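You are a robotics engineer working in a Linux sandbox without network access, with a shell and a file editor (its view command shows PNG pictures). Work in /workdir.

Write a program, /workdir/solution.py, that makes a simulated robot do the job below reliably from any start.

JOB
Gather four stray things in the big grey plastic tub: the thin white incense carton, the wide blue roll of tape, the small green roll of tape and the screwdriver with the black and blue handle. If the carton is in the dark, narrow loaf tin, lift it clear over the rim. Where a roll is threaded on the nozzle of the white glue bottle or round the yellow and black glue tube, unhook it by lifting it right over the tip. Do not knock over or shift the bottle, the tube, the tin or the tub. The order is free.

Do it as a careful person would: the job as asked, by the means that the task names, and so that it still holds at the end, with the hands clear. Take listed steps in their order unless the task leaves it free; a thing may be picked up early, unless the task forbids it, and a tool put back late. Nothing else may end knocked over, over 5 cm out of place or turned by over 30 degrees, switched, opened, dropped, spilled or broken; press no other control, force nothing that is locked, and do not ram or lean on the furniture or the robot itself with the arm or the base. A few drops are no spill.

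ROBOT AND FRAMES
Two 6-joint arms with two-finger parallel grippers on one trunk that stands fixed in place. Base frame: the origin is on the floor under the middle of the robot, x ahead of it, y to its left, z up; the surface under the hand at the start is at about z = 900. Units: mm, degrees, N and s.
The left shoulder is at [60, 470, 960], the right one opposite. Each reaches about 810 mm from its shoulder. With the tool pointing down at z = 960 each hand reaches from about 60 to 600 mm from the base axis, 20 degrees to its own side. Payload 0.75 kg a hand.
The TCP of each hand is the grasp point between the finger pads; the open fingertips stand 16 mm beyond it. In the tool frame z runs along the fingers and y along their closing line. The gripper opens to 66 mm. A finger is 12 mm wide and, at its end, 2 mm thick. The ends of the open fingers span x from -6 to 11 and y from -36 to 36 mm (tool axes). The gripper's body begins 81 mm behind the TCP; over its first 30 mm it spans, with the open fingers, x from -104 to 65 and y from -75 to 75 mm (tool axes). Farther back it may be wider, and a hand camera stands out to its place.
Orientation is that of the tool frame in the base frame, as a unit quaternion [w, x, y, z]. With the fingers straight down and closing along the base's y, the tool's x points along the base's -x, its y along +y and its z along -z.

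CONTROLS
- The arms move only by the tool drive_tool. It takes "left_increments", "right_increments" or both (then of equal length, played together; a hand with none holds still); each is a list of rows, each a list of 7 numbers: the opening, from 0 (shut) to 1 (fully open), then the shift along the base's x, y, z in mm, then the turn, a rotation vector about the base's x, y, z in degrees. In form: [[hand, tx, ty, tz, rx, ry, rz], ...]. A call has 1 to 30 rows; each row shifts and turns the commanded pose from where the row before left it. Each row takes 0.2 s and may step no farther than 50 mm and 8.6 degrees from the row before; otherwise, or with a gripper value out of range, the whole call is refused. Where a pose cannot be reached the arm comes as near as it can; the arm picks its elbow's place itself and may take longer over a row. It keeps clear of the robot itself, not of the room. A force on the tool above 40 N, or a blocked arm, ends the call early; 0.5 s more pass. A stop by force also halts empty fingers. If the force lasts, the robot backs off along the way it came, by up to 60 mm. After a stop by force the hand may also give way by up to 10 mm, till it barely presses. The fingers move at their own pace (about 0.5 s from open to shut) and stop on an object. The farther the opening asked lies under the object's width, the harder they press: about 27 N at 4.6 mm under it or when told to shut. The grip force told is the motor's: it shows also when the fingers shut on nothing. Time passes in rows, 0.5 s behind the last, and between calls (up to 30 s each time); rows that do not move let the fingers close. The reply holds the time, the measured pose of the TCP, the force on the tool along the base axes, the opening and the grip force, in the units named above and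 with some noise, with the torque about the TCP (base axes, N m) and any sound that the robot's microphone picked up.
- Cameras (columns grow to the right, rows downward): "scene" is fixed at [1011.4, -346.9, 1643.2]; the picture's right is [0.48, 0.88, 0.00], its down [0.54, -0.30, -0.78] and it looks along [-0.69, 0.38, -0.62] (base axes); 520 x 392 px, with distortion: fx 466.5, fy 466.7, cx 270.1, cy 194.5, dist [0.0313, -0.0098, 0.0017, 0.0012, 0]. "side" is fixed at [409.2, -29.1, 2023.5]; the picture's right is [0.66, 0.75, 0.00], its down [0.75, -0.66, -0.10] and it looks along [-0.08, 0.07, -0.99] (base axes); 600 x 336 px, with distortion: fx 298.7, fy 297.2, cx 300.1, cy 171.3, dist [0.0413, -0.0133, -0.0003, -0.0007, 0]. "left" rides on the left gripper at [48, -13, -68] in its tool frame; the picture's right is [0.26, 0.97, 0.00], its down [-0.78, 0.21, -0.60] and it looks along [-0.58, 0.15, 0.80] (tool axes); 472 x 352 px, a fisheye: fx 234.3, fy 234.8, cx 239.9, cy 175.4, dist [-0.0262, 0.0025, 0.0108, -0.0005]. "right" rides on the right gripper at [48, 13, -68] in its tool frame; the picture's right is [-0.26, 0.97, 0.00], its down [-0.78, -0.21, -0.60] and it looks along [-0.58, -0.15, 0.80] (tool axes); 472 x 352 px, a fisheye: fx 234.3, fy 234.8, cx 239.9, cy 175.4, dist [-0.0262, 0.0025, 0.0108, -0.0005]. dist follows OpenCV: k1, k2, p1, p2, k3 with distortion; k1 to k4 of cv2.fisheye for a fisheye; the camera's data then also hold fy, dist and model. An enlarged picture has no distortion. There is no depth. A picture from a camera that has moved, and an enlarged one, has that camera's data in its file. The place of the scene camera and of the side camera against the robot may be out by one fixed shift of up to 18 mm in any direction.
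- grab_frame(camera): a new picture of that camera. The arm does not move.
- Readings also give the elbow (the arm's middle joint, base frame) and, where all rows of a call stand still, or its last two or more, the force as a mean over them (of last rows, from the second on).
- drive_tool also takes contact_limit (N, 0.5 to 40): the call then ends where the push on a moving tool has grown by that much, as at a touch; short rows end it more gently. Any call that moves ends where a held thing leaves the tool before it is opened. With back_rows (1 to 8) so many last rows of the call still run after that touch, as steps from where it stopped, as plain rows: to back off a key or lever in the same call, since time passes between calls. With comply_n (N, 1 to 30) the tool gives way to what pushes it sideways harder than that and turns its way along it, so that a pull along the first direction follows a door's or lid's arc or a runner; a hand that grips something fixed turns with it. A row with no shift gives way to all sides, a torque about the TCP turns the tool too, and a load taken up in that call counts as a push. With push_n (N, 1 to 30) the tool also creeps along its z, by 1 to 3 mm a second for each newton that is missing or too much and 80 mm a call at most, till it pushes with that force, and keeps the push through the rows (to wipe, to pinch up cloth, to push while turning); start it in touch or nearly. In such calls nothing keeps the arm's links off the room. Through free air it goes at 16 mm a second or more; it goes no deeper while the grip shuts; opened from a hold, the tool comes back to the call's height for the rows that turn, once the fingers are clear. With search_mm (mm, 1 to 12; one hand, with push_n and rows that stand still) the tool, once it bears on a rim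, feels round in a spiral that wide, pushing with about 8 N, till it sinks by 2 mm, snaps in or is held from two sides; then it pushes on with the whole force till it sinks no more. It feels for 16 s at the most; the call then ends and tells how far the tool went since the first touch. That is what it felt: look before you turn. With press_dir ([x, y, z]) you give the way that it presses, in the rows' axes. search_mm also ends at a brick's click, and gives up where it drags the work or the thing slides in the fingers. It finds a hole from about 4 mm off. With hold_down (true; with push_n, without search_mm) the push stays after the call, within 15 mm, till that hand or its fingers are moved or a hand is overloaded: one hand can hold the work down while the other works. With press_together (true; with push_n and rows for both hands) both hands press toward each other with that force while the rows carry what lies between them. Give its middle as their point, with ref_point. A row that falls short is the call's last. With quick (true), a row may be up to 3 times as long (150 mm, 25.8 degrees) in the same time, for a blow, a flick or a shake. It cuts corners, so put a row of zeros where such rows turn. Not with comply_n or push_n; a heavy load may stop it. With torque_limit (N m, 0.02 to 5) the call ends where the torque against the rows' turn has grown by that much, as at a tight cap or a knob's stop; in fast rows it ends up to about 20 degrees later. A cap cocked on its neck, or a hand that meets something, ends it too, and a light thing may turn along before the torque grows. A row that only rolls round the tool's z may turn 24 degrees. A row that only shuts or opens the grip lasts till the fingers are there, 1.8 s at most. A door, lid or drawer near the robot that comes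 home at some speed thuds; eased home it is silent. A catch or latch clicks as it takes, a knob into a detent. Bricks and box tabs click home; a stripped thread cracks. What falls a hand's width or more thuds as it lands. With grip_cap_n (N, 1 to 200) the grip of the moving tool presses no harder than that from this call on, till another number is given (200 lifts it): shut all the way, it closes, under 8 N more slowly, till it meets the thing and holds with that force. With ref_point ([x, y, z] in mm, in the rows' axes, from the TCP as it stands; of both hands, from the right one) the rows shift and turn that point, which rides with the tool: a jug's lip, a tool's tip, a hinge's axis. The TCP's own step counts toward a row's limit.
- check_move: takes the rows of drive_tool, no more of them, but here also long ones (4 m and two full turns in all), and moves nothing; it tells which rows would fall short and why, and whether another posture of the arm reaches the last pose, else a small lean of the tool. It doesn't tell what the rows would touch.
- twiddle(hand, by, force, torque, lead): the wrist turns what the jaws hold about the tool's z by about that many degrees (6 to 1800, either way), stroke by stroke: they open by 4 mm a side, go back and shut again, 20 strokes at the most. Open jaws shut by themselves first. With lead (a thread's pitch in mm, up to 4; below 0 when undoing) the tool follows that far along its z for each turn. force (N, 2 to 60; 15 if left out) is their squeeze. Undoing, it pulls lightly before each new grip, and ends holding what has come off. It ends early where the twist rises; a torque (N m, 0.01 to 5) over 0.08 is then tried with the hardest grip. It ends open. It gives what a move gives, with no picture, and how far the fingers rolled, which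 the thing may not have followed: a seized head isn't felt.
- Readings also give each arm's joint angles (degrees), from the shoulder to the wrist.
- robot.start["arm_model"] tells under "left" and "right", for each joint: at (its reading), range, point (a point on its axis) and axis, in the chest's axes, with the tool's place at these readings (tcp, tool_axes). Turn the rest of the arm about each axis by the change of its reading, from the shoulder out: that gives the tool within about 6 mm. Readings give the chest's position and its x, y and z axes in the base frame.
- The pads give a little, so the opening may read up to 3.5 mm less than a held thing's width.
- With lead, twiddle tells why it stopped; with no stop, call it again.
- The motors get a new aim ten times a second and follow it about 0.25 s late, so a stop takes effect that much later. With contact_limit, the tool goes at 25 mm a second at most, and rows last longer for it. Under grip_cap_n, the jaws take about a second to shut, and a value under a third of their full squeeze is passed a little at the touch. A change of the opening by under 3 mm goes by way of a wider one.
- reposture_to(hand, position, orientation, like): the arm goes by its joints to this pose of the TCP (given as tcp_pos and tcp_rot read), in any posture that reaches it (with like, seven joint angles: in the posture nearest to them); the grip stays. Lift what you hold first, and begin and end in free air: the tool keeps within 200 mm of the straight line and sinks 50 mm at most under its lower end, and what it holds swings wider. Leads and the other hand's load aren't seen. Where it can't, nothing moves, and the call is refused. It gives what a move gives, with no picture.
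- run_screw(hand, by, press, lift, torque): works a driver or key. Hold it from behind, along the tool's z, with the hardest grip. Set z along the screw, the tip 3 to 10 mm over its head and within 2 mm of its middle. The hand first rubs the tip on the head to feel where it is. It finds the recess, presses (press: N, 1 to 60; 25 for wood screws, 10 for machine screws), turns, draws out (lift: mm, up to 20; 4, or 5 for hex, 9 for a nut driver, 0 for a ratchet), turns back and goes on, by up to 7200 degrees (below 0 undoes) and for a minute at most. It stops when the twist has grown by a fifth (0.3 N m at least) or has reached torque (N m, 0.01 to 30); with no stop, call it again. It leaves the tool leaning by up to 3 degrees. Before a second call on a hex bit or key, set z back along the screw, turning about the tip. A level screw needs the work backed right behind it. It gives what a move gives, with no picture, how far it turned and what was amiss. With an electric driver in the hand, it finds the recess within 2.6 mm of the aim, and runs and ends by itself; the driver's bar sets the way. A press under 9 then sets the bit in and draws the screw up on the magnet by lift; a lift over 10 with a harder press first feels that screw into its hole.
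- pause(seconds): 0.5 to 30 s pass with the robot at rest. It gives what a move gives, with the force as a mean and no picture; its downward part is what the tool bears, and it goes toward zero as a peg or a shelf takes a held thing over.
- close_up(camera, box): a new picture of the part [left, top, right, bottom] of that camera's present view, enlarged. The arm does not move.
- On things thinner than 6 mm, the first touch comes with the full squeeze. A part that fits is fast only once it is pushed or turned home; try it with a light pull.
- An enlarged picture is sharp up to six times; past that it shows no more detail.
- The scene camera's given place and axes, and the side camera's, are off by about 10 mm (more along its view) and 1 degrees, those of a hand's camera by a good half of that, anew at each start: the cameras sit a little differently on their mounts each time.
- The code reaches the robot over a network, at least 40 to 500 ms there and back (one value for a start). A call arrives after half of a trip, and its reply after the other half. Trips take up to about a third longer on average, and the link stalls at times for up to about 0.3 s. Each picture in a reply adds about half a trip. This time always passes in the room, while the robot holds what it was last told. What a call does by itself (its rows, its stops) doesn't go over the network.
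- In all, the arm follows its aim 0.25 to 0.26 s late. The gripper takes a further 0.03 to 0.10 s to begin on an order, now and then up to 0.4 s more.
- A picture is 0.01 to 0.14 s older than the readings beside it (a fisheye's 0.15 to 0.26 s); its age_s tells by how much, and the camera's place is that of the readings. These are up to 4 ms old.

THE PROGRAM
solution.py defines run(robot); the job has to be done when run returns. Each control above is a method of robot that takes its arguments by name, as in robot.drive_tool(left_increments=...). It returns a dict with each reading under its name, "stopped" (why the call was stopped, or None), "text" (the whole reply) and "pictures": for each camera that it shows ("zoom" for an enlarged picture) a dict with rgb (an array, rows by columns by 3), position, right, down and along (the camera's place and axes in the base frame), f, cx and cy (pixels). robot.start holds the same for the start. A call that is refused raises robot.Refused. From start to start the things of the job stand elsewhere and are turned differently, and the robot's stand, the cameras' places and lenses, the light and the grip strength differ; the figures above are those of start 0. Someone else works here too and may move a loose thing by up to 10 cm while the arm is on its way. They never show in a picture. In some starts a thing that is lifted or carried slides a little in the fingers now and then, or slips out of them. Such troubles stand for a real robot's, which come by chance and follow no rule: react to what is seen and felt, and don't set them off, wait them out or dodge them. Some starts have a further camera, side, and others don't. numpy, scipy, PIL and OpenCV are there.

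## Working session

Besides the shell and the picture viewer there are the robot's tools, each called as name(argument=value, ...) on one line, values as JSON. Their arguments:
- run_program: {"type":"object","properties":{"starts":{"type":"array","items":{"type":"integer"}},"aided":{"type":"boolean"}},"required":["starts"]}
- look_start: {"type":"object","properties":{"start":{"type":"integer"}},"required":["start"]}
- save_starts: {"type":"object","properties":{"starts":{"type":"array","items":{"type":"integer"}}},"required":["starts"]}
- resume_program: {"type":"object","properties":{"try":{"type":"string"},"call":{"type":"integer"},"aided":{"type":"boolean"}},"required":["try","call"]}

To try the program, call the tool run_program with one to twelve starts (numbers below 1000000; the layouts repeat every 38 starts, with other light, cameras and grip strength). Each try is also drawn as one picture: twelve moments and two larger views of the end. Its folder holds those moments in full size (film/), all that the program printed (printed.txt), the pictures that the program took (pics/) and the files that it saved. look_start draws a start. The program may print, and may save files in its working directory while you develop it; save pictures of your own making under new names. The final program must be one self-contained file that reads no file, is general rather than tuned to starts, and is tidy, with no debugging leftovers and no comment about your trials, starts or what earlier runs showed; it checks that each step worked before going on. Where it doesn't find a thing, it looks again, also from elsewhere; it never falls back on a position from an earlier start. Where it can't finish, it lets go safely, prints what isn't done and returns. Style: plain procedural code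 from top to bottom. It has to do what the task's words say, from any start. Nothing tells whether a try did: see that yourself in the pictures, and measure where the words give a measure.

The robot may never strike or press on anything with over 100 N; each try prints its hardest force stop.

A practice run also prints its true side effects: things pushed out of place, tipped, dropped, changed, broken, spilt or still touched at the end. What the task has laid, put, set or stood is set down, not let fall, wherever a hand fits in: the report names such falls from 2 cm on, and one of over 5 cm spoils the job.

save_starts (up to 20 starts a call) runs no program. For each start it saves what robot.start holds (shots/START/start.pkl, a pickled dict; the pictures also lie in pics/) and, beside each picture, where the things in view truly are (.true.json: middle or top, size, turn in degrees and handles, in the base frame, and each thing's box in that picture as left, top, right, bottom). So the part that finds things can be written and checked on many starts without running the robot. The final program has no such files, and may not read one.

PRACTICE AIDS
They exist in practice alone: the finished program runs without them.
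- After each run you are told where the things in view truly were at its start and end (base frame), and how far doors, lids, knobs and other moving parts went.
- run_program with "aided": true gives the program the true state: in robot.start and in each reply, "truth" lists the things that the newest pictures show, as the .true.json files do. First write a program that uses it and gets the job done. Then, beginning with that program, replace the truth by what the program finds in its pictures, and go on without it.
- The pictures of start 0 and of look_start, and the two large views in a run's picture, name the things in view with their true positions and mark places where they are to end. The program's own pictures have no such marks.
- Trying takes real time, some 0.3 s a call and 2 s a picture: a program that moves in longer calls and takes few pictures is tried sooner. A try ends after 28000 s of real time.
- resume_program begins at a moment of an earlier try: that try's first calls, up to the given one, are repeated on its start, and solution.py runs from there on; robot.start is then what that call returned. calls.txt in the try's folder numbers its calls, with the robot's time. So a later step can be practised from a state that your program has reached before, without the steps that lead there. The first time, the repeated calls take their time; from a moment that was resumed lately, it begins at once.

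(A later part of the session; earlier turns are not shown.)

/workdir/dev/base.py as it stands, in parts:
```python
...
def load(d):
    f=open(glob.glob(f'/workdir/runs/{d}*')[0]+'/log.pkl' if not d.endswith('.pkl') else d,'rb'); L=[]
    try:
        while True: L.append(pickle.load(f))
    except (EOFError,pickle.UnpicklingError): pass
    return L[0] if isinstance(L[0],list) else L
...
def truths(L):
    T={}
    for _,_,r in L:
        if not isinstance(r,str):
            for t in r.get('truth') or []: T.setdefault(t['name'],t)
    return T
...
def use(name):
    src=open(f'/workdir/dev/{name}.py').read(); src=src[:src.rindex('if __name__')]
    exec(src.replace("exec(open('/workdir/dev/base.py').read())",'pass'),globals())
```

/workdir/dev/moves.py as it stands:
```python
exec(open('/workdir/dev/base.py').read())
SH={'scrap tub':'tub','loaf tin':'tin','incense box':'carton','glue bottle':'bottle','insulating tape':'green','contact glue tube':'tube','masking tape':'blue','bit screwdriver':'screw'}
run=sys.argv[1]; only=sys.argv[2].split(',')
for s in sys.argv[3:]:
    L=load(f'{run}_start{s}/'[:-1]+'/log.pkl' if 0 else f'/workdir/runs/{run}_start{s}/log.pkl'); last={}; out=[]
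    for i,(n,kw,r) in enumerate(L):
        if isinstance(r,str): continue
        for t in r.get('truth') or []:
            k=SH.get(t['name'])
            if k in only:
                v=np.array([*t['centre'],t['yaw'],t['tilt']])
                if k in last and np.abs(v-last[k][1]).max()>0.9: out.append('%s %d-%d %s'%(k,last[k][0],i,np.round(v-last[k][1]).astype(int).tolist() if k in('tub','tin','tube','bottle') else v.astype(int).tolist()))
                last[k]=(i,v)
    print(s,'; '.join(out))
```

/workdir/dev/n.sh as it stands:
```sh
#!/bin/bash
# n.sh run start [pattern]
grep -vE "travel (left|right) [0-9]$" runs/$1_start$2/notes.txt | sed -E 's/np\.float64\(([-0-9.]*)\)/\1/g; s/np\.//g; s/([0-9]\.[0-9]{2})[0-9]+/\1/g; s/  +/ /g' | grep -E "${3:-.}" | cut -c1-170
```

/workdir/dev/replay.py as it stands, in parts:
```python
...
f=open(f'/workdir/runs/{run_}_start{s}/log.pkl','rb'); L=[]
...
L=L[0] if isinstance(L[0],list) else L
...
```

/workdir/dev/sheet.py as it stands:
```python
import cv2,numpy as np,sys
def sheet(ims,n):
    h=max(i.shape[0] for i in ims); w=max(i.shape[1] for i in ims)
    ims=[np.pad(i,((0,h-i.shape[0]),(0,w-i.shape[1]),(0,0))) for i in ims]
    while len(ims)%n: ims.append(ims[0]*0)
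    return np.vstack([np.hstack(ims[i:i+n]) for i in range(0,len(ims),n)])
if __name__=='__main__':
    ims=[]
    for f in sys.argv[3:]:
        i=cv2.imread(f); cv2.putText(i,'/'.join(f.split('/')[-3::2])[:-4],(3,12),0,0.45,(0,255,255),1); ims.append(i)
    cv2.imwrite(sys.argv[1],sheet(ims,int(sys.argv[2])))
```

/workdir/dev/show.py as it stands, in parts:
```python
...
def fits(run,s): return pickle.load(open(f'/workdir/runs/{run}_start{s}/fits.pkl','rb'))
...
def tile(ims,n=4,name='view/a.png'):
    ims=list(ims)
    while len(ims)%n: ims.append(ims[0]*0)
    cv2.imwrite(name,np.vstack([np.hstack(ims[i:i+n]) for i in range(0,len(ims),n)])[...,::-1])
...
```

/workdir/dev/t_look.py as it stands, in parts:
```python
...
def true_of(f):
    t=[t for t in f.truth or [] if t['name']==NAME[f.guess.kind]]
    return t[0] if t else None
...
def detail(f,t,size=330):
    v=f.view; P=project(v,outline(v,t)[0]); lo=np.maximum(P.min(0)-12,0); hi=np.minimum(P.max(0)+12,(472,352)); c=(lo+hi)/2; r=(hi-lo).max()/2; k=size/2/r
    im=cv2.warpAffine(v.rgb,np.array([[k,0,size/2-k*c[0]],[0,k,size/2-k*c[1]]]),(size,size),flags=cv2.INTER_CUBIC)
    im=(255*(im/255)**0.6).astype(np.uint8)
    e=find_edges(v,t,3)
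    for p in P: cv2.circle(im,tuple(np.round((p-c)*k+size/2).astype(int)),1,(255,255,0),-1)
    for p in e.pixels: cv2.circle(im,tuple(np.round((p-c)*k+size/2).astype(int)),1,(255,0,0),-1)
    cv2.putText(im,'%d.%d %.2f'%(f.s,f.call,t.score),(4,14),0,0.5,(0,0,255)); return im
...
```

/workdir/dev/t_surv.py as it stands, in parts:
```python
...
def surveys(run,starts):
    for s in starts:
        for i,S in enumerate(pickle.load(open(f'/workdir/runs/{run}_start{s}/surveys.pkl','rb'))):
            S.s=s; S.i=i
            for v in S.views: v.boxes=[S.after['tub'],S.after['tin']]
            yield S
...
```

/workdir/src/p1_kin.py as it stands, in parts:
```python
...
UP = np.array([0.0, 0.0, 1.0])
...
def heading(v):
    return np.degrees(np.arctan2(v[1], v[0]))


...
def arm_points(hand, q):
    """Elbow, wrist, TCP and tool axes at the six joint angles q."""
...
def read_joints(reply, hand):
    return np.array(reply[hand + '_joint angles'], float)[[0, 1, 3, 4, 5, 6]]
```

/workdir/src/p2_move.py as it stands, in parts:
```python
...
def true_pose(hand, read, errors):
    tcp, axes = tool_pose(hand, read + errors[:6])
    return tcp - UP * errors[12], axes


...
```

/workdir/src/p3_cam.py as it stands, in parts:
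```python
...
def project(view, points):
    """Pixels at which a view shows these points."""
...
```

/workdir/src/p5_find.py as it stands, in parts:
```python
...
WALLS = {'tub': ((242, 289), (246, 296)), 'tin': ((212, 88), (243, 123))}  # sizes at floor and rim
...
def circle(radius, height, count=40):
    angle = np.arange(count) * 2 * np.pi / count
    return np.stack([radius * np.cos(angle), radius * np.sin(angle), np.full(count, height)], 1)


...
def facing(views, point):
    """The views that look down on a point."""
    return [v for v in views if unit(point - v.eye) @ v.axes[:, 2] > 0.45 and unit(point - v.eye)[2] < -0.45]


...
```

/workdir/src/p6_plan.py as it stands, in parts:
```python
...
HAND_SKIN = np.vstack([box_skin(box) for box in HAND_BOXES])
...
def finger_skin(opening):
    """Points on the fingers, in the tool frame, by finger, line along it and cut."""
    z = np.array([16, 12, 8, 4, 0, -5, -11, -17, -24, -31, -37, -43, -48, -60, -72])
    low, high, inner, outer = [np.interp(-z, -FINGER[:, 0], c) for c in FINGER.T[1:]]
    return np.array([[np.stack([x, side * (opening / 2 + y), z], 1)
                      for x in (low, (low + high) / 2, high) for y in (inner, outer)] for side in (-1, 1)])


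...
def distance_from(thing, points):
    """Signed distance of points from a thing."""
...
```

```bash
cd /workdir && export OMP_NUM_THREADS=1 OPENBLAS_NUM_THREADS=1; (timeout 500 python dev/replay.py 012 25 >/dev/null &  timeout 500 python dev/replay.py 012 11 > /dev/null; wait); cat > /tmp/a.py <<'E'
exec(open('/workdir/dev/base.py').read()); use('t_look')
F,RIG=fits('012',25); L=load('/workdir/runs/012_start25/log.pkl'); tub=F[0].things['tub']
print(tub.centre,heading(tub.axes[:,0]))
for i in range(93,106):
    n,kw,r=L[i]
    if n!='drive_tool': print(i,n); continue
    q=read_joints(r,'left'); tcp,axes=true_pose('left',q,RIG.errors['left'])
    P=np.vstack([HAND_SKIN,finger_skin(round(r['left_gripper_width'])).reshape(-1,3)]); d=distance_from(tub,tcp+P@axes.T)
    e,w,_,_=arm_points('left',q+RIG.errors['left'][:6]); dl=distance_from(tub,np.vstack([np.linspace(e,w,20),np.linspace(w,w+60*axes[:,2],6)]))
    T={t['name']:t for t in r.get('truth') or []}
    print(i,tcp.round(),'%.1f'%d.min(),P[d.argmin()],'link %.0f@%d'%(dl.min(),dl.argmin()),r['left_force'],r['left_gripper_width'],[T[k]['centre'] for k in ('scrap tub','bit screwdriver') if k in T])
E
python /tmp/a.py
```

```text
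[482.5 -53.  990. ] 0.0
93 [ 538.  -42. 1035.] 51.9 [ 67.  28. -68.] link 133@25 [4.8, -3.9, 4.4] 30.6 [[480.0, -50.0, 945.0], [549.0, -79.0, 1032.0]]
94 grab_frame
95 [ 537.  -43. 1025.] 45.5 [ 67.    28.   -76.67] link 126@25 [1.8, 0.5, 3.4] 30.6 [[480.0, -50.0, 945.0], [549.0, -78.0, 1023.0]]
96 [ 540.  -41. 1008.] 32.6 [ 67.    28.   -85.33] link 111@25 [1.8, -1.5, 3.9] 30.6 [[480.0, -50.0, 945.0], [552.0, -77.0, 1004.0]]
97 [537. -42. 987.] 20.1 [ 67.  28. -94.] link 96@25 [-2.9, 1.6, 2.5] 30.6 [[480.0, -50.0, 945.0], [549.0, -78.0, 982.0]]
98 [535. -43. 965.] 17.5 [ 67.  28. -94.] link 80@25 [2.4, -2.3, 5.5] 30.6 [[480.0, -50.0, 945.0], [547.0, -78.0, 959.0]]
99 [535. -42. 939.] 16.7 [ 67.  28. -94.] link 64@25 [-6.9, 7.0, 2.1] 30.6 [[480.0, -50.0, 945.0], [547.0, -77.0, 932.0]]
100 [537. -42. 925.] 15.2 [ -6.75  76.   -72.  ] link 56@25 [-17.2, 16.9, 3.2] 30.6 [[480.0, -50.0, 945.0], [548.0, -77.0, 919.0]]
101 [538. -41. 926.] 14.3 [ -6.75  76.   -72.  ] link 55@25 [-13.0, 9.8, -2.0] 54.6 [[479.0, -50.0, 945.0], [547.0, -77.0, 919.0]]
102 [537. -43. 995.] 25.0 [ 67.  28. -94.] link 102@25 [7.9, -6.8, -4.7] 54.6 [[479.0, -50.0, 945.0], [550.0, -76.0, 919.0]]
103 grab_frame
104 [ 536.  -43. 1037.] 49.7 [ 8.  29.5 16. ] link 135@25 [3.0, -0.9, -7.3] 54.6 [[479.0, -50.0, 945.0], [550.0, -76.0, 919.0]]
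105 [ 321.  470. 1205.] 395.6 [  3. -35.  16.] link 519@25 [11.9, -0.7, 9.0] 66.0 [[479.0, -50.0, 945.0], [550.0, -76.0, 919.0]]
```

View /workdir/runs/012_start25/film.png

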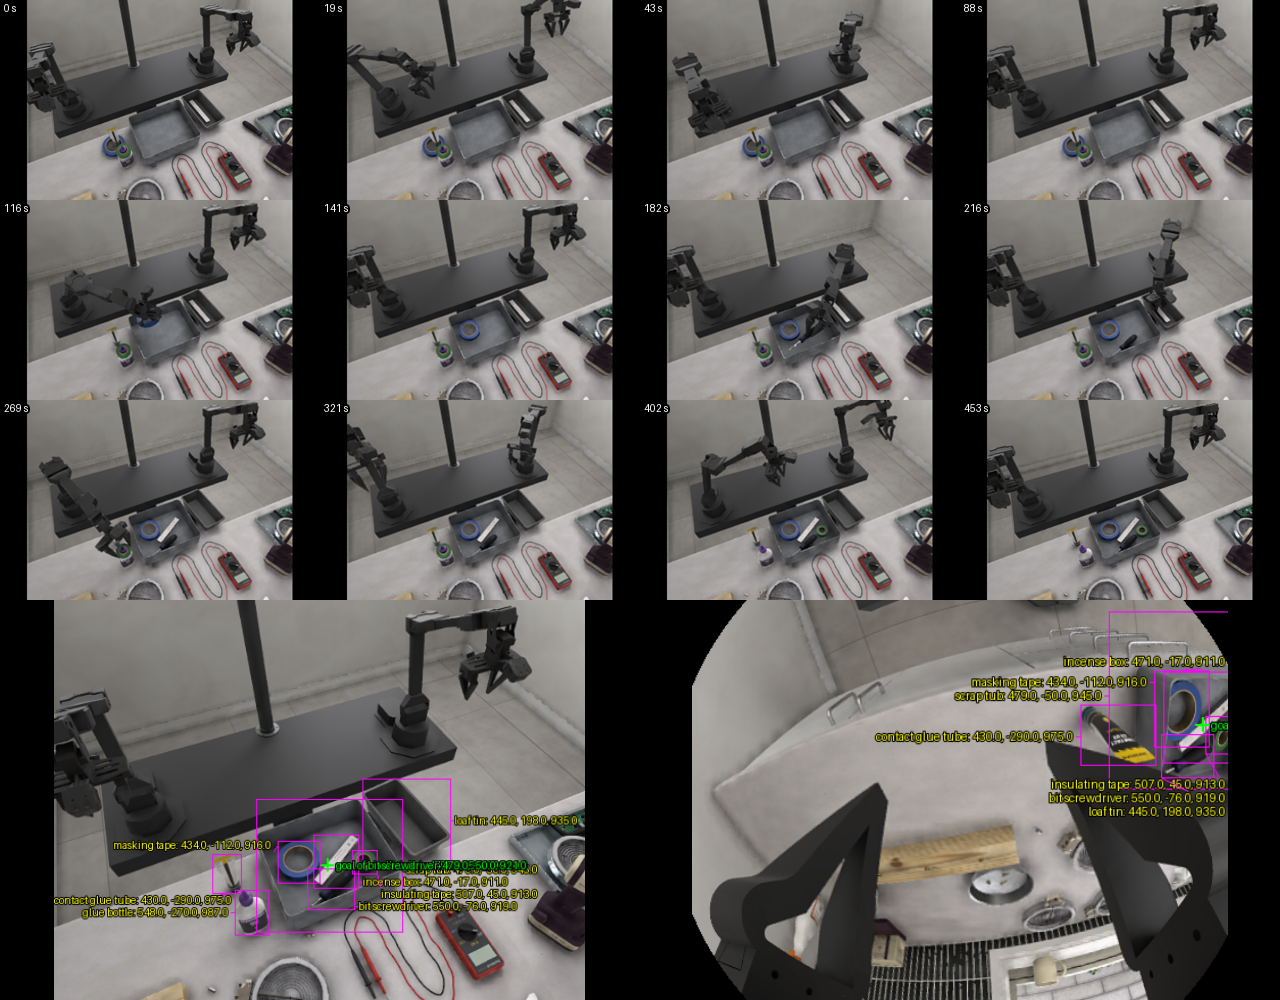

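run_program(starts=[15,19,23,24,26,27,29,30], aided=true)

```text
start 15: the program ran to its end; ended at 367 s after 215 calls; force stops 0; side effects: none; picture: runs/013_start15/film.png
truly, at the start (base frame, mm): incense box middle [399.0, 195.0, 911.0], turned -90.0 degrees; scrap tub middle [430.0, -50.0, 945.0], turned -90.0 degrees; insulating tape middle [508.0, -329.0, 1030.0], turned -1.0 degrees; masking tape middle [390.0, -307.0, 912.0], turned -90.0 degrees; bit screwdriver middle [622.0, 403.0, 914.0], turned 108.0 degrees; contact glue tube middle [380.0, -290.0, 975.0], turned -90.0 degrees; glue bottle middle [508.0, -329.0, 987.0], turned -1.0 degrees; loaf tin middle [415.0, 195.0, 935.0], turned 0.0 degrees; 13 amp fuse middle [577.0, -162.0, 903.0], turned -10.0 degrees
truly, at the end (base frame, mm): incense box middle [396.0, -4.0, 911.0], turned 138.0 degrees; scrap tub middle [430.0, -50.0, 945.0], turned -90.0 degrees; insulating tape middle [369.0, 48.0, 913.0], turned 104.0 degrees; masking tape middle [404.0, -124.0, 916.0], turned 91.0 degrees; bit screwdriver middle [495.0, -67.0, 919.0], turned 17.0 degrees; contact glue tube middle [380.0, -290.0, 975.0], turned -90.0 degrees; glue bottle middle [508.0, -329.0, 987.0], turned -1.0 degrees; loaf tin middle [415.0, 195.0, 935.0], turned 0.0 degrees; flat bit middle [597.0, -403.0, 903.0], turned -50.0 degrees; support batten middle [605.0, -630.0, 922.0], turned -90.0 degrees
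truly, parts that move: driver trigger slides from 0 (shut) to 8 (open) mm: -0 at the start, -0 to -0 on the way, -0 at the end; direction switch slides from -4 (shut) to 4 (open) mm: -0 at the start, -0 to -0 on the way, -0 at the end; driver chuck turns from 0 (shut) to 360 (open) degrees: -0 at the start, -0 to -0 on the way, -0 at the end; meter dial turns from 0 (shut) to 165 (open) degrees: 0 at the start, 0 to 0 on the way, 0 at the end; top tool drawer slides from 0 (shut) to 420 (open) mm: 0 at the start, 0 to 0 on the way, 0 at the end
blue roll: set down in the tub
screwdriver: set down in the tub
carton: set down in the tub
green roll: set down in the tub
All four things are in the tub.

start 19: the program ran to its end; ended at 448 s after 268 calls; force stops 1, the hardest at 40 N; side effects: none; picture: runs/013_start19/film.png
truly, at the start (base frame, mm): incense box middle [399.0, 195.0, 911.0], turned -90.0 degrees; scrap tub middle [430.0, -50.0, 945.0], turned -90.0 degrees; insulating tape middle [509.0, -248.0, 1030.0], turned 161.0 degrees; masking tape middle [390.0, -307.0, 912.0], turned -90.0 degrees; bit screwdriver middle [622.0, 403.0, 914.0], turned 108.0 degrees; contact glue tube middle [380.0, -290.0, 975.0], turned -90.0 degrees; glue bottle middle [509.0, -248.0, 987.0], turned 161.0 degrees; loaf tin middle [415.0, 195.0, 935.0], turned 0.0 degrees; support batten middle [605.0, -630.0, 922.0], turned -90.0 degrees
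truly, at the end (base frame, mm): incense box middle [401.0, 18.0, 911.0], turned -54.0 degrees; scrap tub middle [430.0, -50.0, 945.0], turned -90.0 degrees; insulating tape middle [492.0, 3.0, 913.0], turned 172.0 degrees; masking tape middle [476.0, -115.0, 916.0], turned -151.0 degrees; bit screwdriver middle [376.0, -94.0, 918.0], turned -18.0 degrees; contact glue tube middle [380.0, -290.0, 975.0], turned -90.0 degrees; glue bottle middle [509.0, -248.0, 987.0], turned 161.0 degrees; loaf tin middle [415.0, 195.0, 935.0], turned 0.0 degrees; support batten middle [605.0, -630.0, 922.0], turned -90.0 degrees
truly, parts that move: driver trigger slides from 0 (shut) to 8 (open) mm: -0 at the start, -0 to -0 on the way, -0 at the end; direction switch slides from -4 (shut) to 4 (open) mm: -0 at the start, -0 to -0 on the way, -0 at the end; driver chuck turns from 0 (shut) to 360 (open) degrees: -0 at the start, -0 to -0 on the way, -0 at the end; meter dial turns from 0 (shut) to 165 (open) degrees: 0 at the start, 0 to 0 on the way, 0 at the end; top tool drawer slides from 0 (shut) to 420 (open) mm: 0 at the start, 0 to 0 on the way, 0 at the end; battery release button turns from 0 (shut) to 14 (open) degrees: -0 at the start, -0 to -0 on the way, -0 at the end; second tool drawer slides from 0 (shut) to 420 (open) mm: 0 at the start, 0 to 0 on the way, 0 at the end
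blue roll: it is not where it was
blue roll: set down in the tub
screwdriver: set down in the tub
carton: set down in the tub
green roll: set down in the tub
All four things are in the tub.

start 23: the program ran to its end; ended at 360 s after 213 calls; force stops 0; side effects: none; picture: runs/013_start23/film.png
truly, at the start (base frame, mm): incense box middle [349.0, 145.0, 911.0], turned -90.0 degrees; scrap tub middle [380.0, -100.0, 945.0], turned -90.0 degrees; insulating tape middle [461.0, -416.0, 1030.0], turned 91.0 degrees; masking tape middle [340.0, -357.0, 912.0], turned -90.0 degrees; bit screwdriver middle [572.0, 353.0, 914.0], turned 108.0 degrees; contact glue tube middle [330.0, -340.0, 975.0], turned -90.0 degrees; glue bottle middle [461.0, -416.0, 987.0], turned 91.0 degrees; loaf tin middle [365.0, 145.0, 935.0], turned 0.0 degrees; 13 amp fuse middle [527.0, -212.0, 903.0], turned -10.0 degrees; small heating element middle [655.0, 515.0, 934.0], turned 80.0 degrees
truly, at the end (base frame, mm): incense box middle [418.0, -67.0, 911.0], turned 42.0 degrees; scrap tub middle [380.0, -100.0, 945.0], turned -90.0 degrees; insulating tape middle [454.0, -10.0, 913.0], turned 124.0 degrees; masking tape middle [381.0, -172.0, 916.0], turned 74.0 degrees; bit screwdriver middle [313.0, -99.0, 919.0], turned -19.0 degrees; contact glue tube middle [330.0, -340.0, 975.0], turned -90.0 degrees; glue bottle middle [461.0, -416.0, 987.0], turned 91.0 degrees; loaf tin middle [365.0, 145.0, 935.0], turned 0.0 degrees; cross bit middle [285.0, -182.0, 916.0], turned -19.0 degrees; support batten middle [555.0, -680.0, 922.0], turned -90.0 degrees; small heating element middle [655.0, 515.0, 934.0], turned 80.0 degrees; 13 amp fuse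 middle [527.0, -212.0, 903.0], turned -10.0 degrees
truly, parts that move: direction switch slides from -4 (shut) to 4 (open) mm: -0 at the start, -0 to -0 on the way, -0 at the end; driver trigger slides from 0 (shut) to 8 (open) mm: -0 at the start, -0 to -0 on the way, -0 at the end; driver chuck turns from 0 (shut) to 360 (open) degrees: -0 at the start, -0 to -0 on the way, -0 at the end; meter dial turns from 0 (shut) to 165 (open) degrees: 0 at the start, 0 to 0 on the way, 0 at the end; top tool drawer slides from 0 (shut) to 420 (open) mm: 0 at the start, 0 to 0 on the way, 0 at the end
blue roll: set down in the tub
screwdriver: set down in the tub
carton: set down in the tub
green roll: set down in the tub
All four things are in the tub.

start 24: the program ran to its end; ended at 464 s after 269 calls; force stops 0; side effects: none; picture: runs/013_start24/film.png
truly, at the start (base frame, mm): incense box middle [399.0, 195.0, 911.0], turned -90.0 degrees; scrap tub middle [430.0, -50.0, 945.0], turned -90.0 degrees; insulating tape middle [504.0, -364.0, 1030.0], turned 22.0 degrees; masking tape middle [390.0, -307.0, 912.0], turned -90.0 degrees; bit screwdriver middle [622.0, 403.0, 914.0], turned 108.0 degrees; contact glue tube middle [380.0, -290.0, 975.0], turned -90.0 degrees; glue bottle middle [504.0, -364.0, 987.0], turned 22.0 degrees; loaf tin middle [415.0, 195.0, 935.0], turned 0.0 degrees; 13 amp fuse middle [577.0, -162.0, 903.0], turned -10.0 degrees
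truly, at the end (base frame, mm): incense box middle [391.0, 2.0, 911.0], turned 139.0 degrees; scrap tub middle [430.0, -50.0, 945.0], turned -90.0 degrees; insulating tape middle [503.0, 12.0, 913.0], turned 49.0 degrees; masking tape middle [404.0, -126.0, 916.0], turned 91.0 degrees; bit screwdriver middle [476.0, -79.0, 918.0], turned 18.0 degrees; contact glue tube middle [380.0, -290.0, 975.0], turned -90.0 degrees; glue bottle middle [504.0, -364.0, 987.0], turned 22.0 degrees; loaf tin middle [415.0, 195.0, 935.0], turned 0.0 degrees; flat bit middle [597.0, -403.0, 903.0], turned -50.0 degrees; support batten middle [605.0, -630.0, 922.0], turned -90.0 degrees
truly, parts that move: driver trigger slides from 0 (shut) to 8 (open) mm: -0 at the start, -0 to -0 on the way, -0 at the end; driver chuck turns from 0 (shut) to 360 (open) degrees: -0 at the start, -0 to -0 on the way, -0 at the end; direction switch slides from -4 (shut) to 4 (open) mm: -0 at the start, -0 to -0 on the way, -0 at the end; meter dial turns from 0 (shut) to 165 (open) degrees: 0 at the start, 0 to 0 on the way, 0 at the end; top tool drawer slides from 0 (shut) to 420 (open) mm: 0 at the start, 0 to 0 on the way, 0 at the end
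blue roll: set down in the tub
screwdriver: it is not where it was
screwdriver: set down in the tub
carton: set down in the tub
green roll: set down in the tub
All four things are in the tub.

start 26: the program ran to its end; ended at 695 s after 400 calls; force stops 3, the hardest at 40 N; side effects: none; picture: runs/013_start26/film.png
truly, at the start (base frame, mm): incense box middle [399.0, 145.0, 911.0], turned -90.0 degrees; scrap tub middle [430.0, -100.0, 945.0], turned -90.0 degrees; insulating tape middle [513.0, -387.0, 1030.0], turned 110.0 degrees; masking tape middle [390.0, -357.0, 912.0], turned -90.0 degrees; bit screwdriver middle [622.0, 353.0, 914.0], turned 108.0 degrees; contact glue tube middle [380.0, -340.0, 975.0], turned -90.0 degrees; glue bottle middle [513.0, -387.0, 987.0], turned 110.0 degrees; loaf tin middle [415.0, 145.0, 935.0], turned 0.0 degrees; 13 amp fuse middle [577.0, -212.0, 903.0], turned -10.0 degrees
truly, at the end (base frame, mm): incense box middle [409.0, 121.0, 911.0], turned -92.0 degrees; scrap tub middle [430.0, -100.0, 945.0], turned -90.0 degrees; insulating tape middle [423.0, -12.0, 913.0], turned 170.0 degrees; masking tape middle [436.0, -173.0, 916.0], turned 113.0 degrees; bit screwdriver middle [369.0, -134.0, 919.0], turned -17.0 degrees; contact glue tube middle [380.0, -340.0, 975.0], turned -90.0 degrees; glue bottle middle [513.0, -387.0, 987.0], turned 110.0 degrees; loaf tin middle [415.0, 145.0, 935.0], turned 0.0 degrees; support batten middle [605.0, -680.0, 922.0], turned -90.0 degrees
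truly, parts that move: direction switch slides from -4 (shut) to 4 (open) mm: -0 at the start, -0 to -0 on the way, -0 at the end; driver trigger slides from 0 (shut) to 8 (open) mm: -0 at the start, -0 to -0 on the way, -0 at the end; driver chuck turns from 0 (shut) to 360 (open) degrees: -0 at the start, -0 to -0 on the way, -0 at the end; meter dial turns from 0 (shut) to 165 (open) degrees: 0 at the start, 0 to 0 on the way, 0 at the end; top tool drawer slides from 0 (shut) to 420 (open) mm: 0 at the start, 0 to 0 on the way, 0 at the end
blue roll: set down in the tub
screwdriver: set down in the tub
carton: it is not where it was
carton: there is no room to take it
carton: there is no room to take it
green roll: set down in the tub
carton: there is no room to take it
carton: there is no room to take it
Not done: not in the tub: carton

start 27: the program ran to its end; ended at 449 s after 270 calls; force stops 0; side effects: none; picture: runs/013_start27/film.png
truly, at the start (base frame, mm): incense box middle [449.0, 195.0, 911.0], turned -90.0 degrees; scrap tub middle [480.0, -50.0, 945.0], turned -90.0 degrees; insulating tape middle [536.0, -270.0, 1030.0], turned -88.0 degrees; masking tape middle [440.0, -307.0, 912.0], turned -90.0 degrees; bit screwdriver middle [672.0, 403.0, 914.0], turned 108.0 degrees; contact glue tube middle [430.0, -290.0, 975.0], turned -90.0 degrees; glue bottle middle [536.0, -270.0, 987.0], turned -88.0 degrees; loaf tin middle [465.0, 195.0, 935.0], turned 0.0 degrees
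truly, at the end (base frame, mm): incense box middle [497.0, -3.0, 911.0], turned -127.0 degrees; scrap tub middle [480.0, -50.0, 945.0], turned -90.0 degrees; insulating tape middle [555.0, 40.0, 913.0], turned -73.0 degrees; masking tape middle [523.0, -123.0, 916.0], turned 145.0 degrees; bit screwdriver middle [440.0, -91.0, 919.0], turned -5.0 degrees; contact glue tube middle [430.0, -290.0, 975.0], turned -90.0 degrees; glue bottle middle [536.0, -270.0, 987.0], turned -88.0 degrees; loaf tin middle [465.0, 195.0, 935.0], turned 0.0 degrees
truly, parts that move: driver trigger slides from 0 (shut) to 8 (open) mm: -0 at the start, -0 to -0 on the way, -0 at the end; direction switch slides from -4 (shut) to 4 (open) mm: -0 at the start, -0 to -0 on the way, -0 at the end; meter dial turns from 0 (shut) to 165 (open) degrees: 0 at the start, 0 to 0 on the way, 0 at the end; top tool drawer slides from 0 (shut) to 420 (open) mm: 0 at the start, 0 to 0 on the way, 0 at the end; second tool drawer slides from 0 (shut) to 420 (open) mm: 0 at the start, 0 to 0 on the way, 0 at the end; driver chuck turns from 0 (shut) to 360 (open) degrees: -0 at the start, -0 to -0 on the way, -0 at the end
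blue roll: set down in the tub
screwdriver: it is not where it was
screwdriver: set down in the tub
carton: set down in the tub
green roll: set down in the tub
All four things are in the tub.

start 29: the program ran to its end; ended at 355 s after 216 calls; force stops 0; side effects: none; picture: runs/013_start29/film.png
truly, at the start (base frame, mm): incense box middle [449.0, 195.0, 911.0], turned -90.0 degrees; scrap tub middle [480.0, -50.0, 945.0], turned -90.0 degrees; insulating tape middle [540.0, -380.0, 1030.0], turned 75.0 degrees; masking tape middle [440.0, -307.0, 912.0], turned -90.0 degrees; bit screwdriver middle [672.0, 403.0, 914.0], turned 108.0 degrees; contact glue tube middle [430.0, -290.0, 975.0], turned -90.0 degrees; glue bottle middle [540.0, -380.0, 987.0], turned 75.0 degrees; loaf tin middle [465.0, 195.0, 935.0], turned 0.0 degrees
truly, at the end (base frame, mm): incense box middle [421.0, -32.0, 911.0], turned 151.0 degrees; scrap tub middle [480.0, -50.0, 945.0], turned -90.0 degrees; insulating tape middle [551.0, 14.0, 913.0], turned 108.0 degrees; masking tape middle [462.0, -123.0, 916.0], turned 109.0 degrees; bit screwdriver middle [527.0, -69.0, 918.0], turned 30.0 degrees; contact glue tube middle [430.0, -290.0, 975.0], turned -90.0 degrees; glue bottle middle [540.0, -380.0, 987.0], turned 75.0 degrees; loaf tin middle [465.0, 195.0, 935.0], turned 0.0 degrees; flat bit middle [647.0, -403.0, 903.0], turned -50.0 degrees
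truly, parts that move: driver trigger slides from 0 (shut) to 8 (open) mm: -0 at the start, -0 to -0 on the way, -0 at the end; direction switch slides from -4 (shut) to 4 (open) mm: -0 at the start, -0 to -0 on the way, -0 at the end; driver chuck turns from 0 (shut) to 360 (open) degrees: -0 at the start, -0 to -0 on the way, -0 at the end; meter dial turns from 0 (shut) to 165 (open) degrees: 0 at the start, 0 to 0 on the way, 0 at the end; top tool drawer slides from 0 (shut) to 420 (open) mm: 0 at the start, 0 to 0 on the way, 0 at the end
blue roll: set down in the tub
screwdriver: set down in the tub
carton: set down in the tub
green roll: set down in the tub
All four things are in the tub.

start 30: the program ran to its end; ended at 414 s after 215 calls; force stops 0; side effects: none; picture: runs/013_start30/film.png
truly, at the start (base frame, mm): incense box middle [376.0, 160.0, 911.0], turned 90.0 degrees; scrap tub middle [380.0, -100.0, 945.0], turned -90.0 degrees; insulating tape middle [461.0, -353.0, 1030.0], turned 57.0 degrees; masking tape middle [340.0, -357.0, 912.0], turned -90.0 degrees; bit screwdriver middle [572.0, 353.0, 914.0], turned 108.0 degrees; contact glue tube middle [330.0, -340.0, 975.0], turned -90.0 degrees; glue bottle middle [461.0, -353.0, 987.0], turned 57.0 degrees; loaf tin middle [360.0, 160.0, 935.0], turned -180.0 degrees; 13 amp fuse middle [527.0, -212.0, 903.0], turned -10.0 degrees; small heating element middle [655.0, 515.0, 934.0], turned 80.0 degrees
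truly, at the end (base frame, mm): incense box middle [409.0, -47.0, 911.0], turned 42.0 degrees; scrap tub middle [381.0, -101.0, 945.0], turned -90.0 degrees; insulating tape middle [451.0, -10.0, 913.0], turned 83.0 degrees; masking tape middle [390.0, -162.0, 916.0], turned 97.0 degrees; bit screwdriver middle [325.0, -102.0, 919.0], turned -18.0 degrees; contact glue tube middle [330.0, -340.0, 975.0], turned -90.0 degrees; glue bottle middle [461.0, -353.0, 987.0], turned 57.0 degrees; loaf tin middle [360.0, 160.0, 935.0], turned -180.0 degrees; flat bit middle [547.0, -453.0, 903.0], turned -50.0 degrees; cross bit middle [296.0, -185.0, 916.0], turned -18.0 degrees; support batten middle [555.0, -680.0, 922.0], turned -90.0 degrees; small heating element middle [655.0, 515.0, 934.0], turned 80.0 degrees; 13 amp fuse middle [527.0, -212.0, 903.0], turned -10.0 degrees
truly, parts that move: driver trigger slides from 0 (shut) to 8 (open) mm: -0 at the start, -0 to -0 on the way, -0 at the end; direction switch slides from -4 (shut) to 4 (open) mm: -0 at the start, -0 to -0 on the way, -0 at the end; driver chuck turns from 0 (shut) to 360 (open) degrees: -0 at the start, -0 to -0 on the way, -0 at the end; top tool drawer slides from 0 (shut) to 420 (open) mm: 0 at the start, 0 to 0 on the way, 0 at the end; meter dial turns from 0 (shut) to 165 (open) degrees: 0 at the start, 0 to 0 on the way, 0 at the end
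blue roll: set down in the tub
screwdriver: set down in the tub
carton: set down in the tub
green roll: set down in the tub
All four things are in the tub.
```

```bash
cd /workdir; cp solution.py dev/sol_013.py; python dev/moves.py 010 carton,tin 3 | cut -c1-300; python dev/moves.py 013 carton,tin 26 | cut -c1-300; python dev/moves.py 013 screw 24 27 | cut -c1-140;  python dev/moves.py 013 blue 19 | cut -c1-140; python dev/moves.py 013 tub,tin,tube,bottle 30 23 15 19 24 27 29; for s in 19 26; do bash dev/n.sh 013 $s "STOP|REACH|REFUS" | cut -c1-120; done; bash dev/n.sh 013 30 "plan|at place|real"
```

```text
3 carton 101-102 [362, 168, 911, -94, 90]
26 carton 115-116 [409, 121, 911, -92, 90]
24 screw 145-146 [622, 403, 915, 108, 92]; screw 147-148 [623, 401, 1026, 108, 92]; screw 148-149 [623, 400, 1029, 108, 92]; screw 149-150 [
27 screw 146-147 [673, 402, 915, 108, 92]; screw 148-149 [672, 402, 1020, 108, 93]; screw 149-150 [672, 402, 1024, 108, 93]; screw 151-152 [
19 blue 54-55 [375, -282, 912, -90, 0]; blue 118-119 [371, -284, 916, -95, 4]; blue 120-121 [370, -293, 1034, -93, 11]; blue 121-122 [370, -
30 tub 103-104 [1, -1, 0, 0, 0]; bottle 147-148 [0, 1, 1, 0, 0]; bottle 149-150 [0, -1, -1, 0, 0]
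23 
15 bottle 147-148 [0, 0, 1, 0, 0]; bottle 149-150 [0, 0, -1, 0, 0]
19 bottle 200-201 [0, 0, 1, 0, 0]; bottle 202-203 [0, 0, -1, 0, 0]
24 bottle 201-202 [0, 0, 1, 0, 0]; bottle 203-204 [0, 0, -1, 0, 0]
27 bottle 202-203 [0, 0, 1, 0, 0]; bottle 204-205 [0, 0, -1, 0, 0]
29 bottle 148-149 [0, 0, 1, 0, 0]; bottle 150-151 [0, 0, -1, 0, 0]
187 337.0 STOPPED stopped in row 4 (left hand): the force on the tool passed its limit at 40 
107 205.0 STOPPED stopped in row 4 (left hand): the force on the tool passed its limit at 40 
108 206.4 STOPPED stopped in row 4 (left hand): the force on the tool passed its limit at 40 
109 208.1 STOPPED stopped in row 5 (left hand): the force on the tool passed its limit at 40 
 52 70.2 plan blue roll ('right', 40, 7, -0.0, 1.0, False) [ 384.2 -165.6 916.5] 17.4
 75 151.8 at place [-0.8 -0.9 -0.8]
 80 162.4 plan screwdriver ('left', 20, -7, 0.0, 0.0, False) [322.5 -65.8 919.5] 12.2
104 215.4 at place [-0. 1.1 0.2]
109 226.8 plan carton ('left', 15, 0, -1.0, 0.0, False) [403.7 -48.9 911. ] 11.6
133 278.5 at place [-0.4 -0. -0.5]
138 290.9 plan green roll ('right', 40, 0, 0.0, 0.0, False) [449.2 -13.5 913.5] 9.1
160 334.5 at place [-2.2 0.9 -1. ]
216 413.8 real 855 s, cpu 81 s, 277 MB
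```

```bash
cd /workdir && export OMP_NUM_THREADS=1 OPENBLAS_NUM_THREADS=1; timeout 550 python dev/replay.py 013 26 | tail -1; cat > /tmp/a.py <<'E'
exec(open('/workdir/dev/base.py').read()); use('t_surv')
S=next(surveys('013',[26])); c,tin=S.after['carton'],S.after['tin']; print(c.centre,heading(c.axes[:,0]),tin.centre,heading(tin.axes[:,0]))
V=sorted(facing(S.views,tin.centre),key=lambda v:np.linalg.norm(v.eye-tin.centre))[:6]
F,_=fits('013',26); V=[f.view for f in F if f.guess.kind=='carton'][:2]+V; ims=[]
for v in V[:6]:
    P=project(v,tin.centre*[1,1,0]+UP*904+np.array([[x,y,0] for x in (-120,120) for y in (-60,60)])@tin.axes.T); lo=np.maximum(P.min(0),0); hi=np.minimum(P.max(0),(472,352)); m=(lo+hi)/2; k=250/((hi-lo).max()/2)
    im=cv2.warpAffine(v.rgb,np.array([[k,0,250-k*m[0]],[0,k,250-k*m[1]]]),(500,500),flags=cv2.INTER_CUBIC); im=(255*np.clip(im/170,0,1)**0.7).astype(np.uint8)
    for (a,b),z in zip(WALLS['tin'],(904,970)):
        for x in np.linspace(-a/2,a/2,15):
            for y in (-b/2,b/2): cv2.circle(im,tuple(np.round((project(v,tin.centre*[1,1,0]+UP*z+tin.axes@[x,y,0])-m)*k+250).astype(int)),1,(255,0,0),-1)
    ims.append(im)
tile(ims,3)
E
python /tmp/a.py
```

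```text
26 20 3
[407.77 117.09 911.  ] -1.7888149381890144 [413.5 142.  970. ] -0.7500000000000001
```

View /workdir/view/a.png

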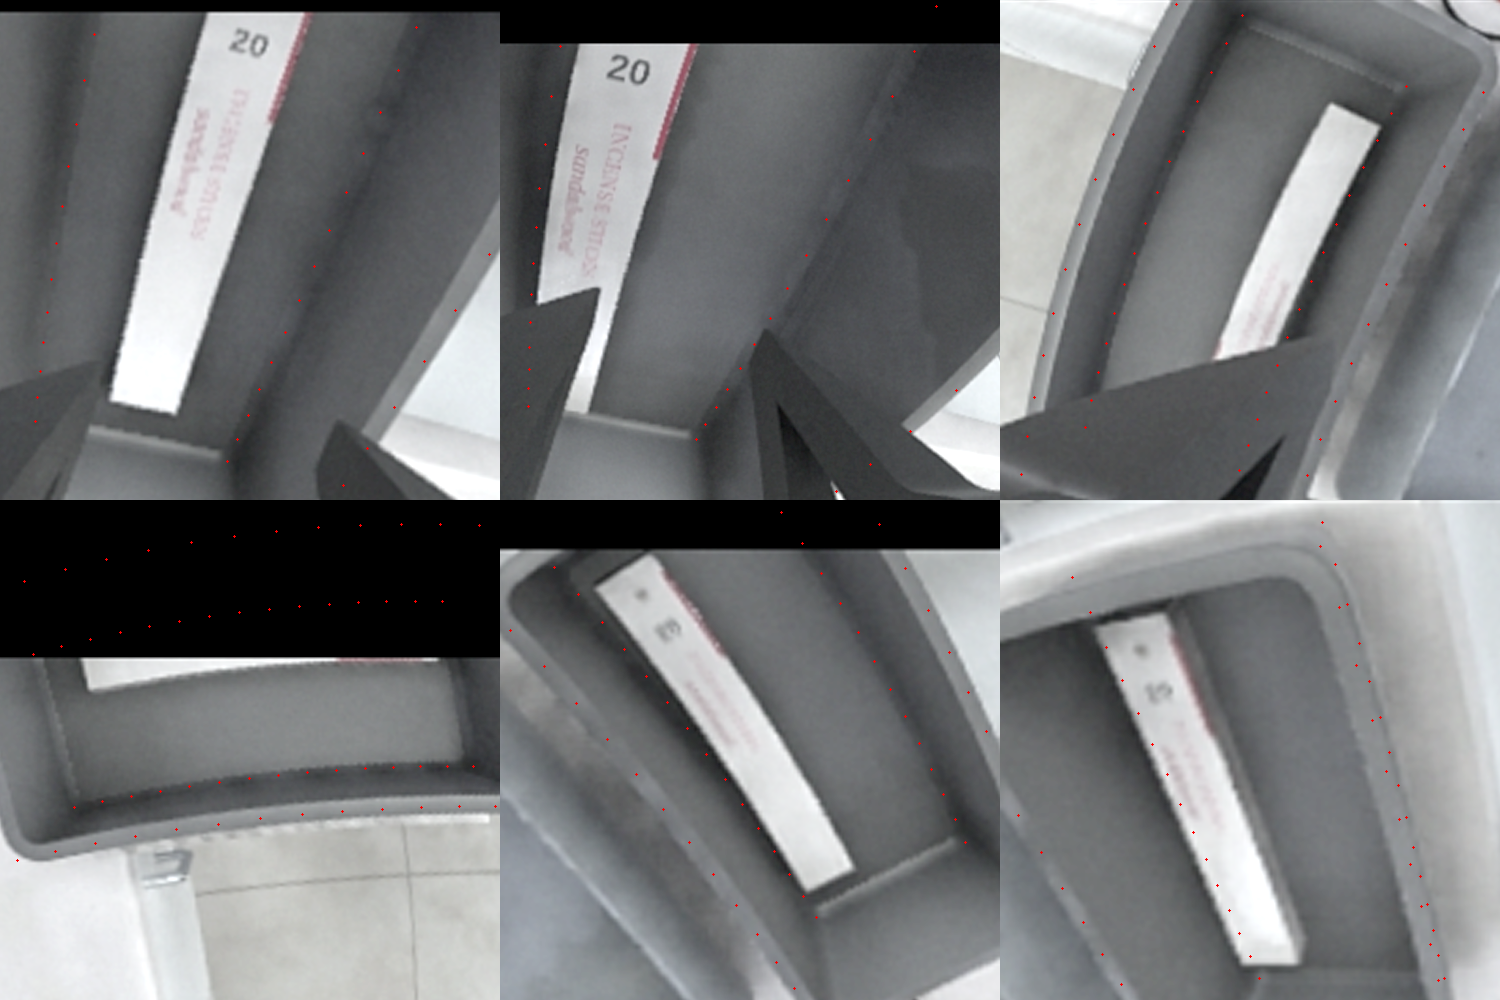

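```bash
cd /workdir && python - <<'E'
exec(open('/workdir/dev/base.py').read())
T=truths(load('/workdir/runs/010_start3/log.pkl')); print(T['loaf tin'],T['incense box'])
E
for s in 24 27; do bash dev/n.sh 013 $s "screwdriver" | grep -v found | cut -c1-120; done; bash dev/n.sh 013 26 | sed -n '/plan screw/,/RESULT screw/p' | cut -c1-120; bash dev/n.sh 013 19 | grep -B6 -A4 STOP | cut -c1-120
```

```text
{'name': 'loaf tin', 'centre': [365.0, 195.0, 935.0], 'size': [250.0, 130.0, 70.0], 'yaw': 0.0, 'tilt': 0, 'foot_top_z': [900.0, 970.0]} {'name': 'incense box', 'centre': [349.0, 195.0, 911.0], 'size': [26.0, 14.0, 172.0], 'yaw': -90.0, 'tilt': 90, 'foot_top_z': [904.0, 918.0]}
 80 150.8 plan screwdriver ('left', 30, 0, 0.0, 0.0, False) [469. -42.5 919.5] 11.0
 83 163.0 look screwdriver [-1. -0.8 -0. ] score 0.89
 85 165.7 look screwdriver [ 1. 0.4 -0.1] score 0.42
 88 173.1 RESULT screwdriver it is not where it was
139 230.8 plan screwdriver ('left', 35, 0, 0.0, 0.0, False) [469. -41. 919.5] 15.9
142 252.8 look screwdriver [-1.3 -0.9 -0. ] score 0.88
144 255.2 look screwdriver [ 1.2 0.6 -0.1] score 0.51
148 261.1 in hand screwdriver [-0.1 -0.1 1.9] [ 0.2 1.9 -0.4] score 0.85 30.8
151 269.0 in hand screwdriver [ 0.3 -0.4 1.9] [ 0.3 2.1 -0.3] score 0.81 30.8
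153 275.1 in hand screwdriver [-1. -0.5 1.8] [-0.3 1.8 -0.2] score 0.89 30.8
162 290.1 look screwdriver [-2.5 -0.1 -0. ] score 0.85
164 296.2 RESULT screwdriver None
 78 141.1 plan screwdriver ('left', 45, 0, 0.0, 0.0, False) [439. -59. 919.5] 11.4
 81 152.2 look screwdriver [2. 0.8 0.1] score 0.86
 83 154.8 look screwdriver [1.5 0.4 0. ] score 0.20
 86 162.5 RESULT screwdriver it is not where it was
137 218.9 plan screwdriver ('left', 40, 0, 0.0, 0.0, False) [448. -57.5 919.5] 8.9
140 240.1 look screwdriver [1.7 0.6 0. ] score 0.86
142 242.8 look screwdriver [-1.2 -0.6 0. ] score 0.42
149 251.7 in hand screwdriver [ 0.3 0. -3.4] [-0.8 1.7 -1. ] score 0.87 30.2
152 259.5 in hand screwdriver [-0.3 -0.2 -3. ] [ 0.5 -0.1 0.3] score 0.76 30.2
154 265.8 in hand screwdriver [ 1.1 -0.4 -3.5] [-1. 1.8 -0.8] score 0.90 30.2
163 280.4 look screwdriver [-0.4 1.6 0. ] score 0.68
165 287.1 RESULT screwdriver None
 81 150.8 plan screwdriver ('left', 35, -7, 0.0, 0.0, False) [371.5 -96.5 919.5] 11.4
 82 158.7 travel left 0 -33
 84 162.8 look screwdriver [ 0.3 0.3 -0. ] score 0.91
 86 165.4 look screwdriver [ 0.5 0.3 -0. ] score 0.75
 91 173.4 at grasp [ 0. -0.7 1.9]
 93 174.7 in hand screwdriver [ 0.2 -0.8 0.4] [-0.5 1.7 -0.3] score 0.87 31.1
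 96 182.8 in hand screwdriver [ 0.8 -0.1 -0.2] [-0.7 2.1 -0.5] score 0.76 31.1
 96 182.8 travel left 4 -18
 99 191.3 in hand screwdriver [ 0.2 -0.2 0.8] [-0.1 4.6 -0.4] score 0.85 30.9
100 193.1 lowered [2.2 0.8 0.4]
101 194.8 lowered [ 0.9 1.6 -1.5]
102 196.3 lowered [ 0.8 -0.5 -0.1]
103 197.8 lowered [ 0.9 0.8 -1. ]
104 199.9 lowered [-0.1 0.2 -2. ]
105 202.0 lowered [ 1. -1.5 5.7]
105 202.0 at place [ 1. -1.5 3.7]
107 205.0 STOPPED stopped in row 4 (left hand): the force on the tool passed its limit at 40 
108 206.4 STOPPED stopped in row 4 (left hand): the force on the tool passed its limit at 40 
109 208.1 STOPPED stopped in row 5 (left hand): the force on the tool passed its limit at 40 
111 210.6 look screwdriver [ 5.2 -6.6 0. ] score 0.79
112 212.8 travel left 0 -20
113 218.5 RESULT screwdriver None
181 327.5 lowered [-1.3 -0.1 1.8]
182 328.9 lowered [-1.8 0.7 -1.8]
183 330.3 lowered [-1.3 -1.3 -0.1]
184 332.4 lowered [ 0.3 -1.9 -1.5]
185 334.6 lowered [-0.2 -1.4 1.4]
185 334.6 at place [-0.2 -1.4 -0.6]
187 337.0 STOPPED stopped in row 4 (left hand): the force on the tool passed its limit at 40 
189 339.4 look carton [-1.3 -2.8 -0. ] score 0.93
190 341.4 travel left 0 -17
191 345.6 RESULT carton None
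191 345.6 plan green roll ('right', 25, 0, 0.0, 0.0, False) [496.7 -4.3 913.5] 12.8
```

```bash
cd /workdir && export OMP_NUM_THREADS=1 OPENBLAS_NUM_THREADS=1; (timeout 550 python dev/replay.py 013 24 | tail -1 & timeout 550 python dev/replay.py 013 27 | tail -1; wait); cat > /tmp/a.py <<'E'
exec(open('/workdir/dev/base.py').read()); use('t_surv')
ims=[]
for s in (24,27):
    for f in [f for f in fits('013',s)[0] if f.guess.kind=='screwdriver'][:4]:
        f.s=s; ims.append(detail(f,f.fit,370)); t=true_of(f); print(s,f.call,f.guess.centre,heading(f.guess.axes[:,0]),f.fit.centre,t and t['centre'])
tile(ims,4)
E
python /tmp/a.py
```

```text
27 26 2
24 26 2
24 82 [592.02 389.3  915.5 ] 18.804667844819402 [590.99 388.52 915.47] [622.0, 403.0, 914.0]
24 84 [590.99 388.52 915.47] 18.273770828507143 [591.99 388.95 915.34] [622.0, 403.0, 914.0]
24 141 [592.1  389.21 915.5 ] 18.410363459507856 [590.85 388.31 915.48] [622.0, 403.0, 914.0]
24 143 [590.85 388.31 915.48] 18.2904583655621 [592.09 388.95 915.36] [622.0, 403.0, 914.0]
27 80 [640.7  391.82 915.5 ] 19.23021049062718 [642.74 392.66 915.55] [672.0, 403.0, 914.0]
27 82 [642.74 392.66 915.55] 18.532613446966796 [644.28 393.05 915.6 ] [672.0, 403.0, 914.0]
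27 139 [640.73 392.06 915.5 ] 19.07490517992275 [642.48 392.65 915.54] [672.0, 403.0, 914.0]
27 141 [642.48 392.65 915.54] 18.646631945126096 [641.24 392.07 915.59] [672.0, 403.0, 914.0]
```

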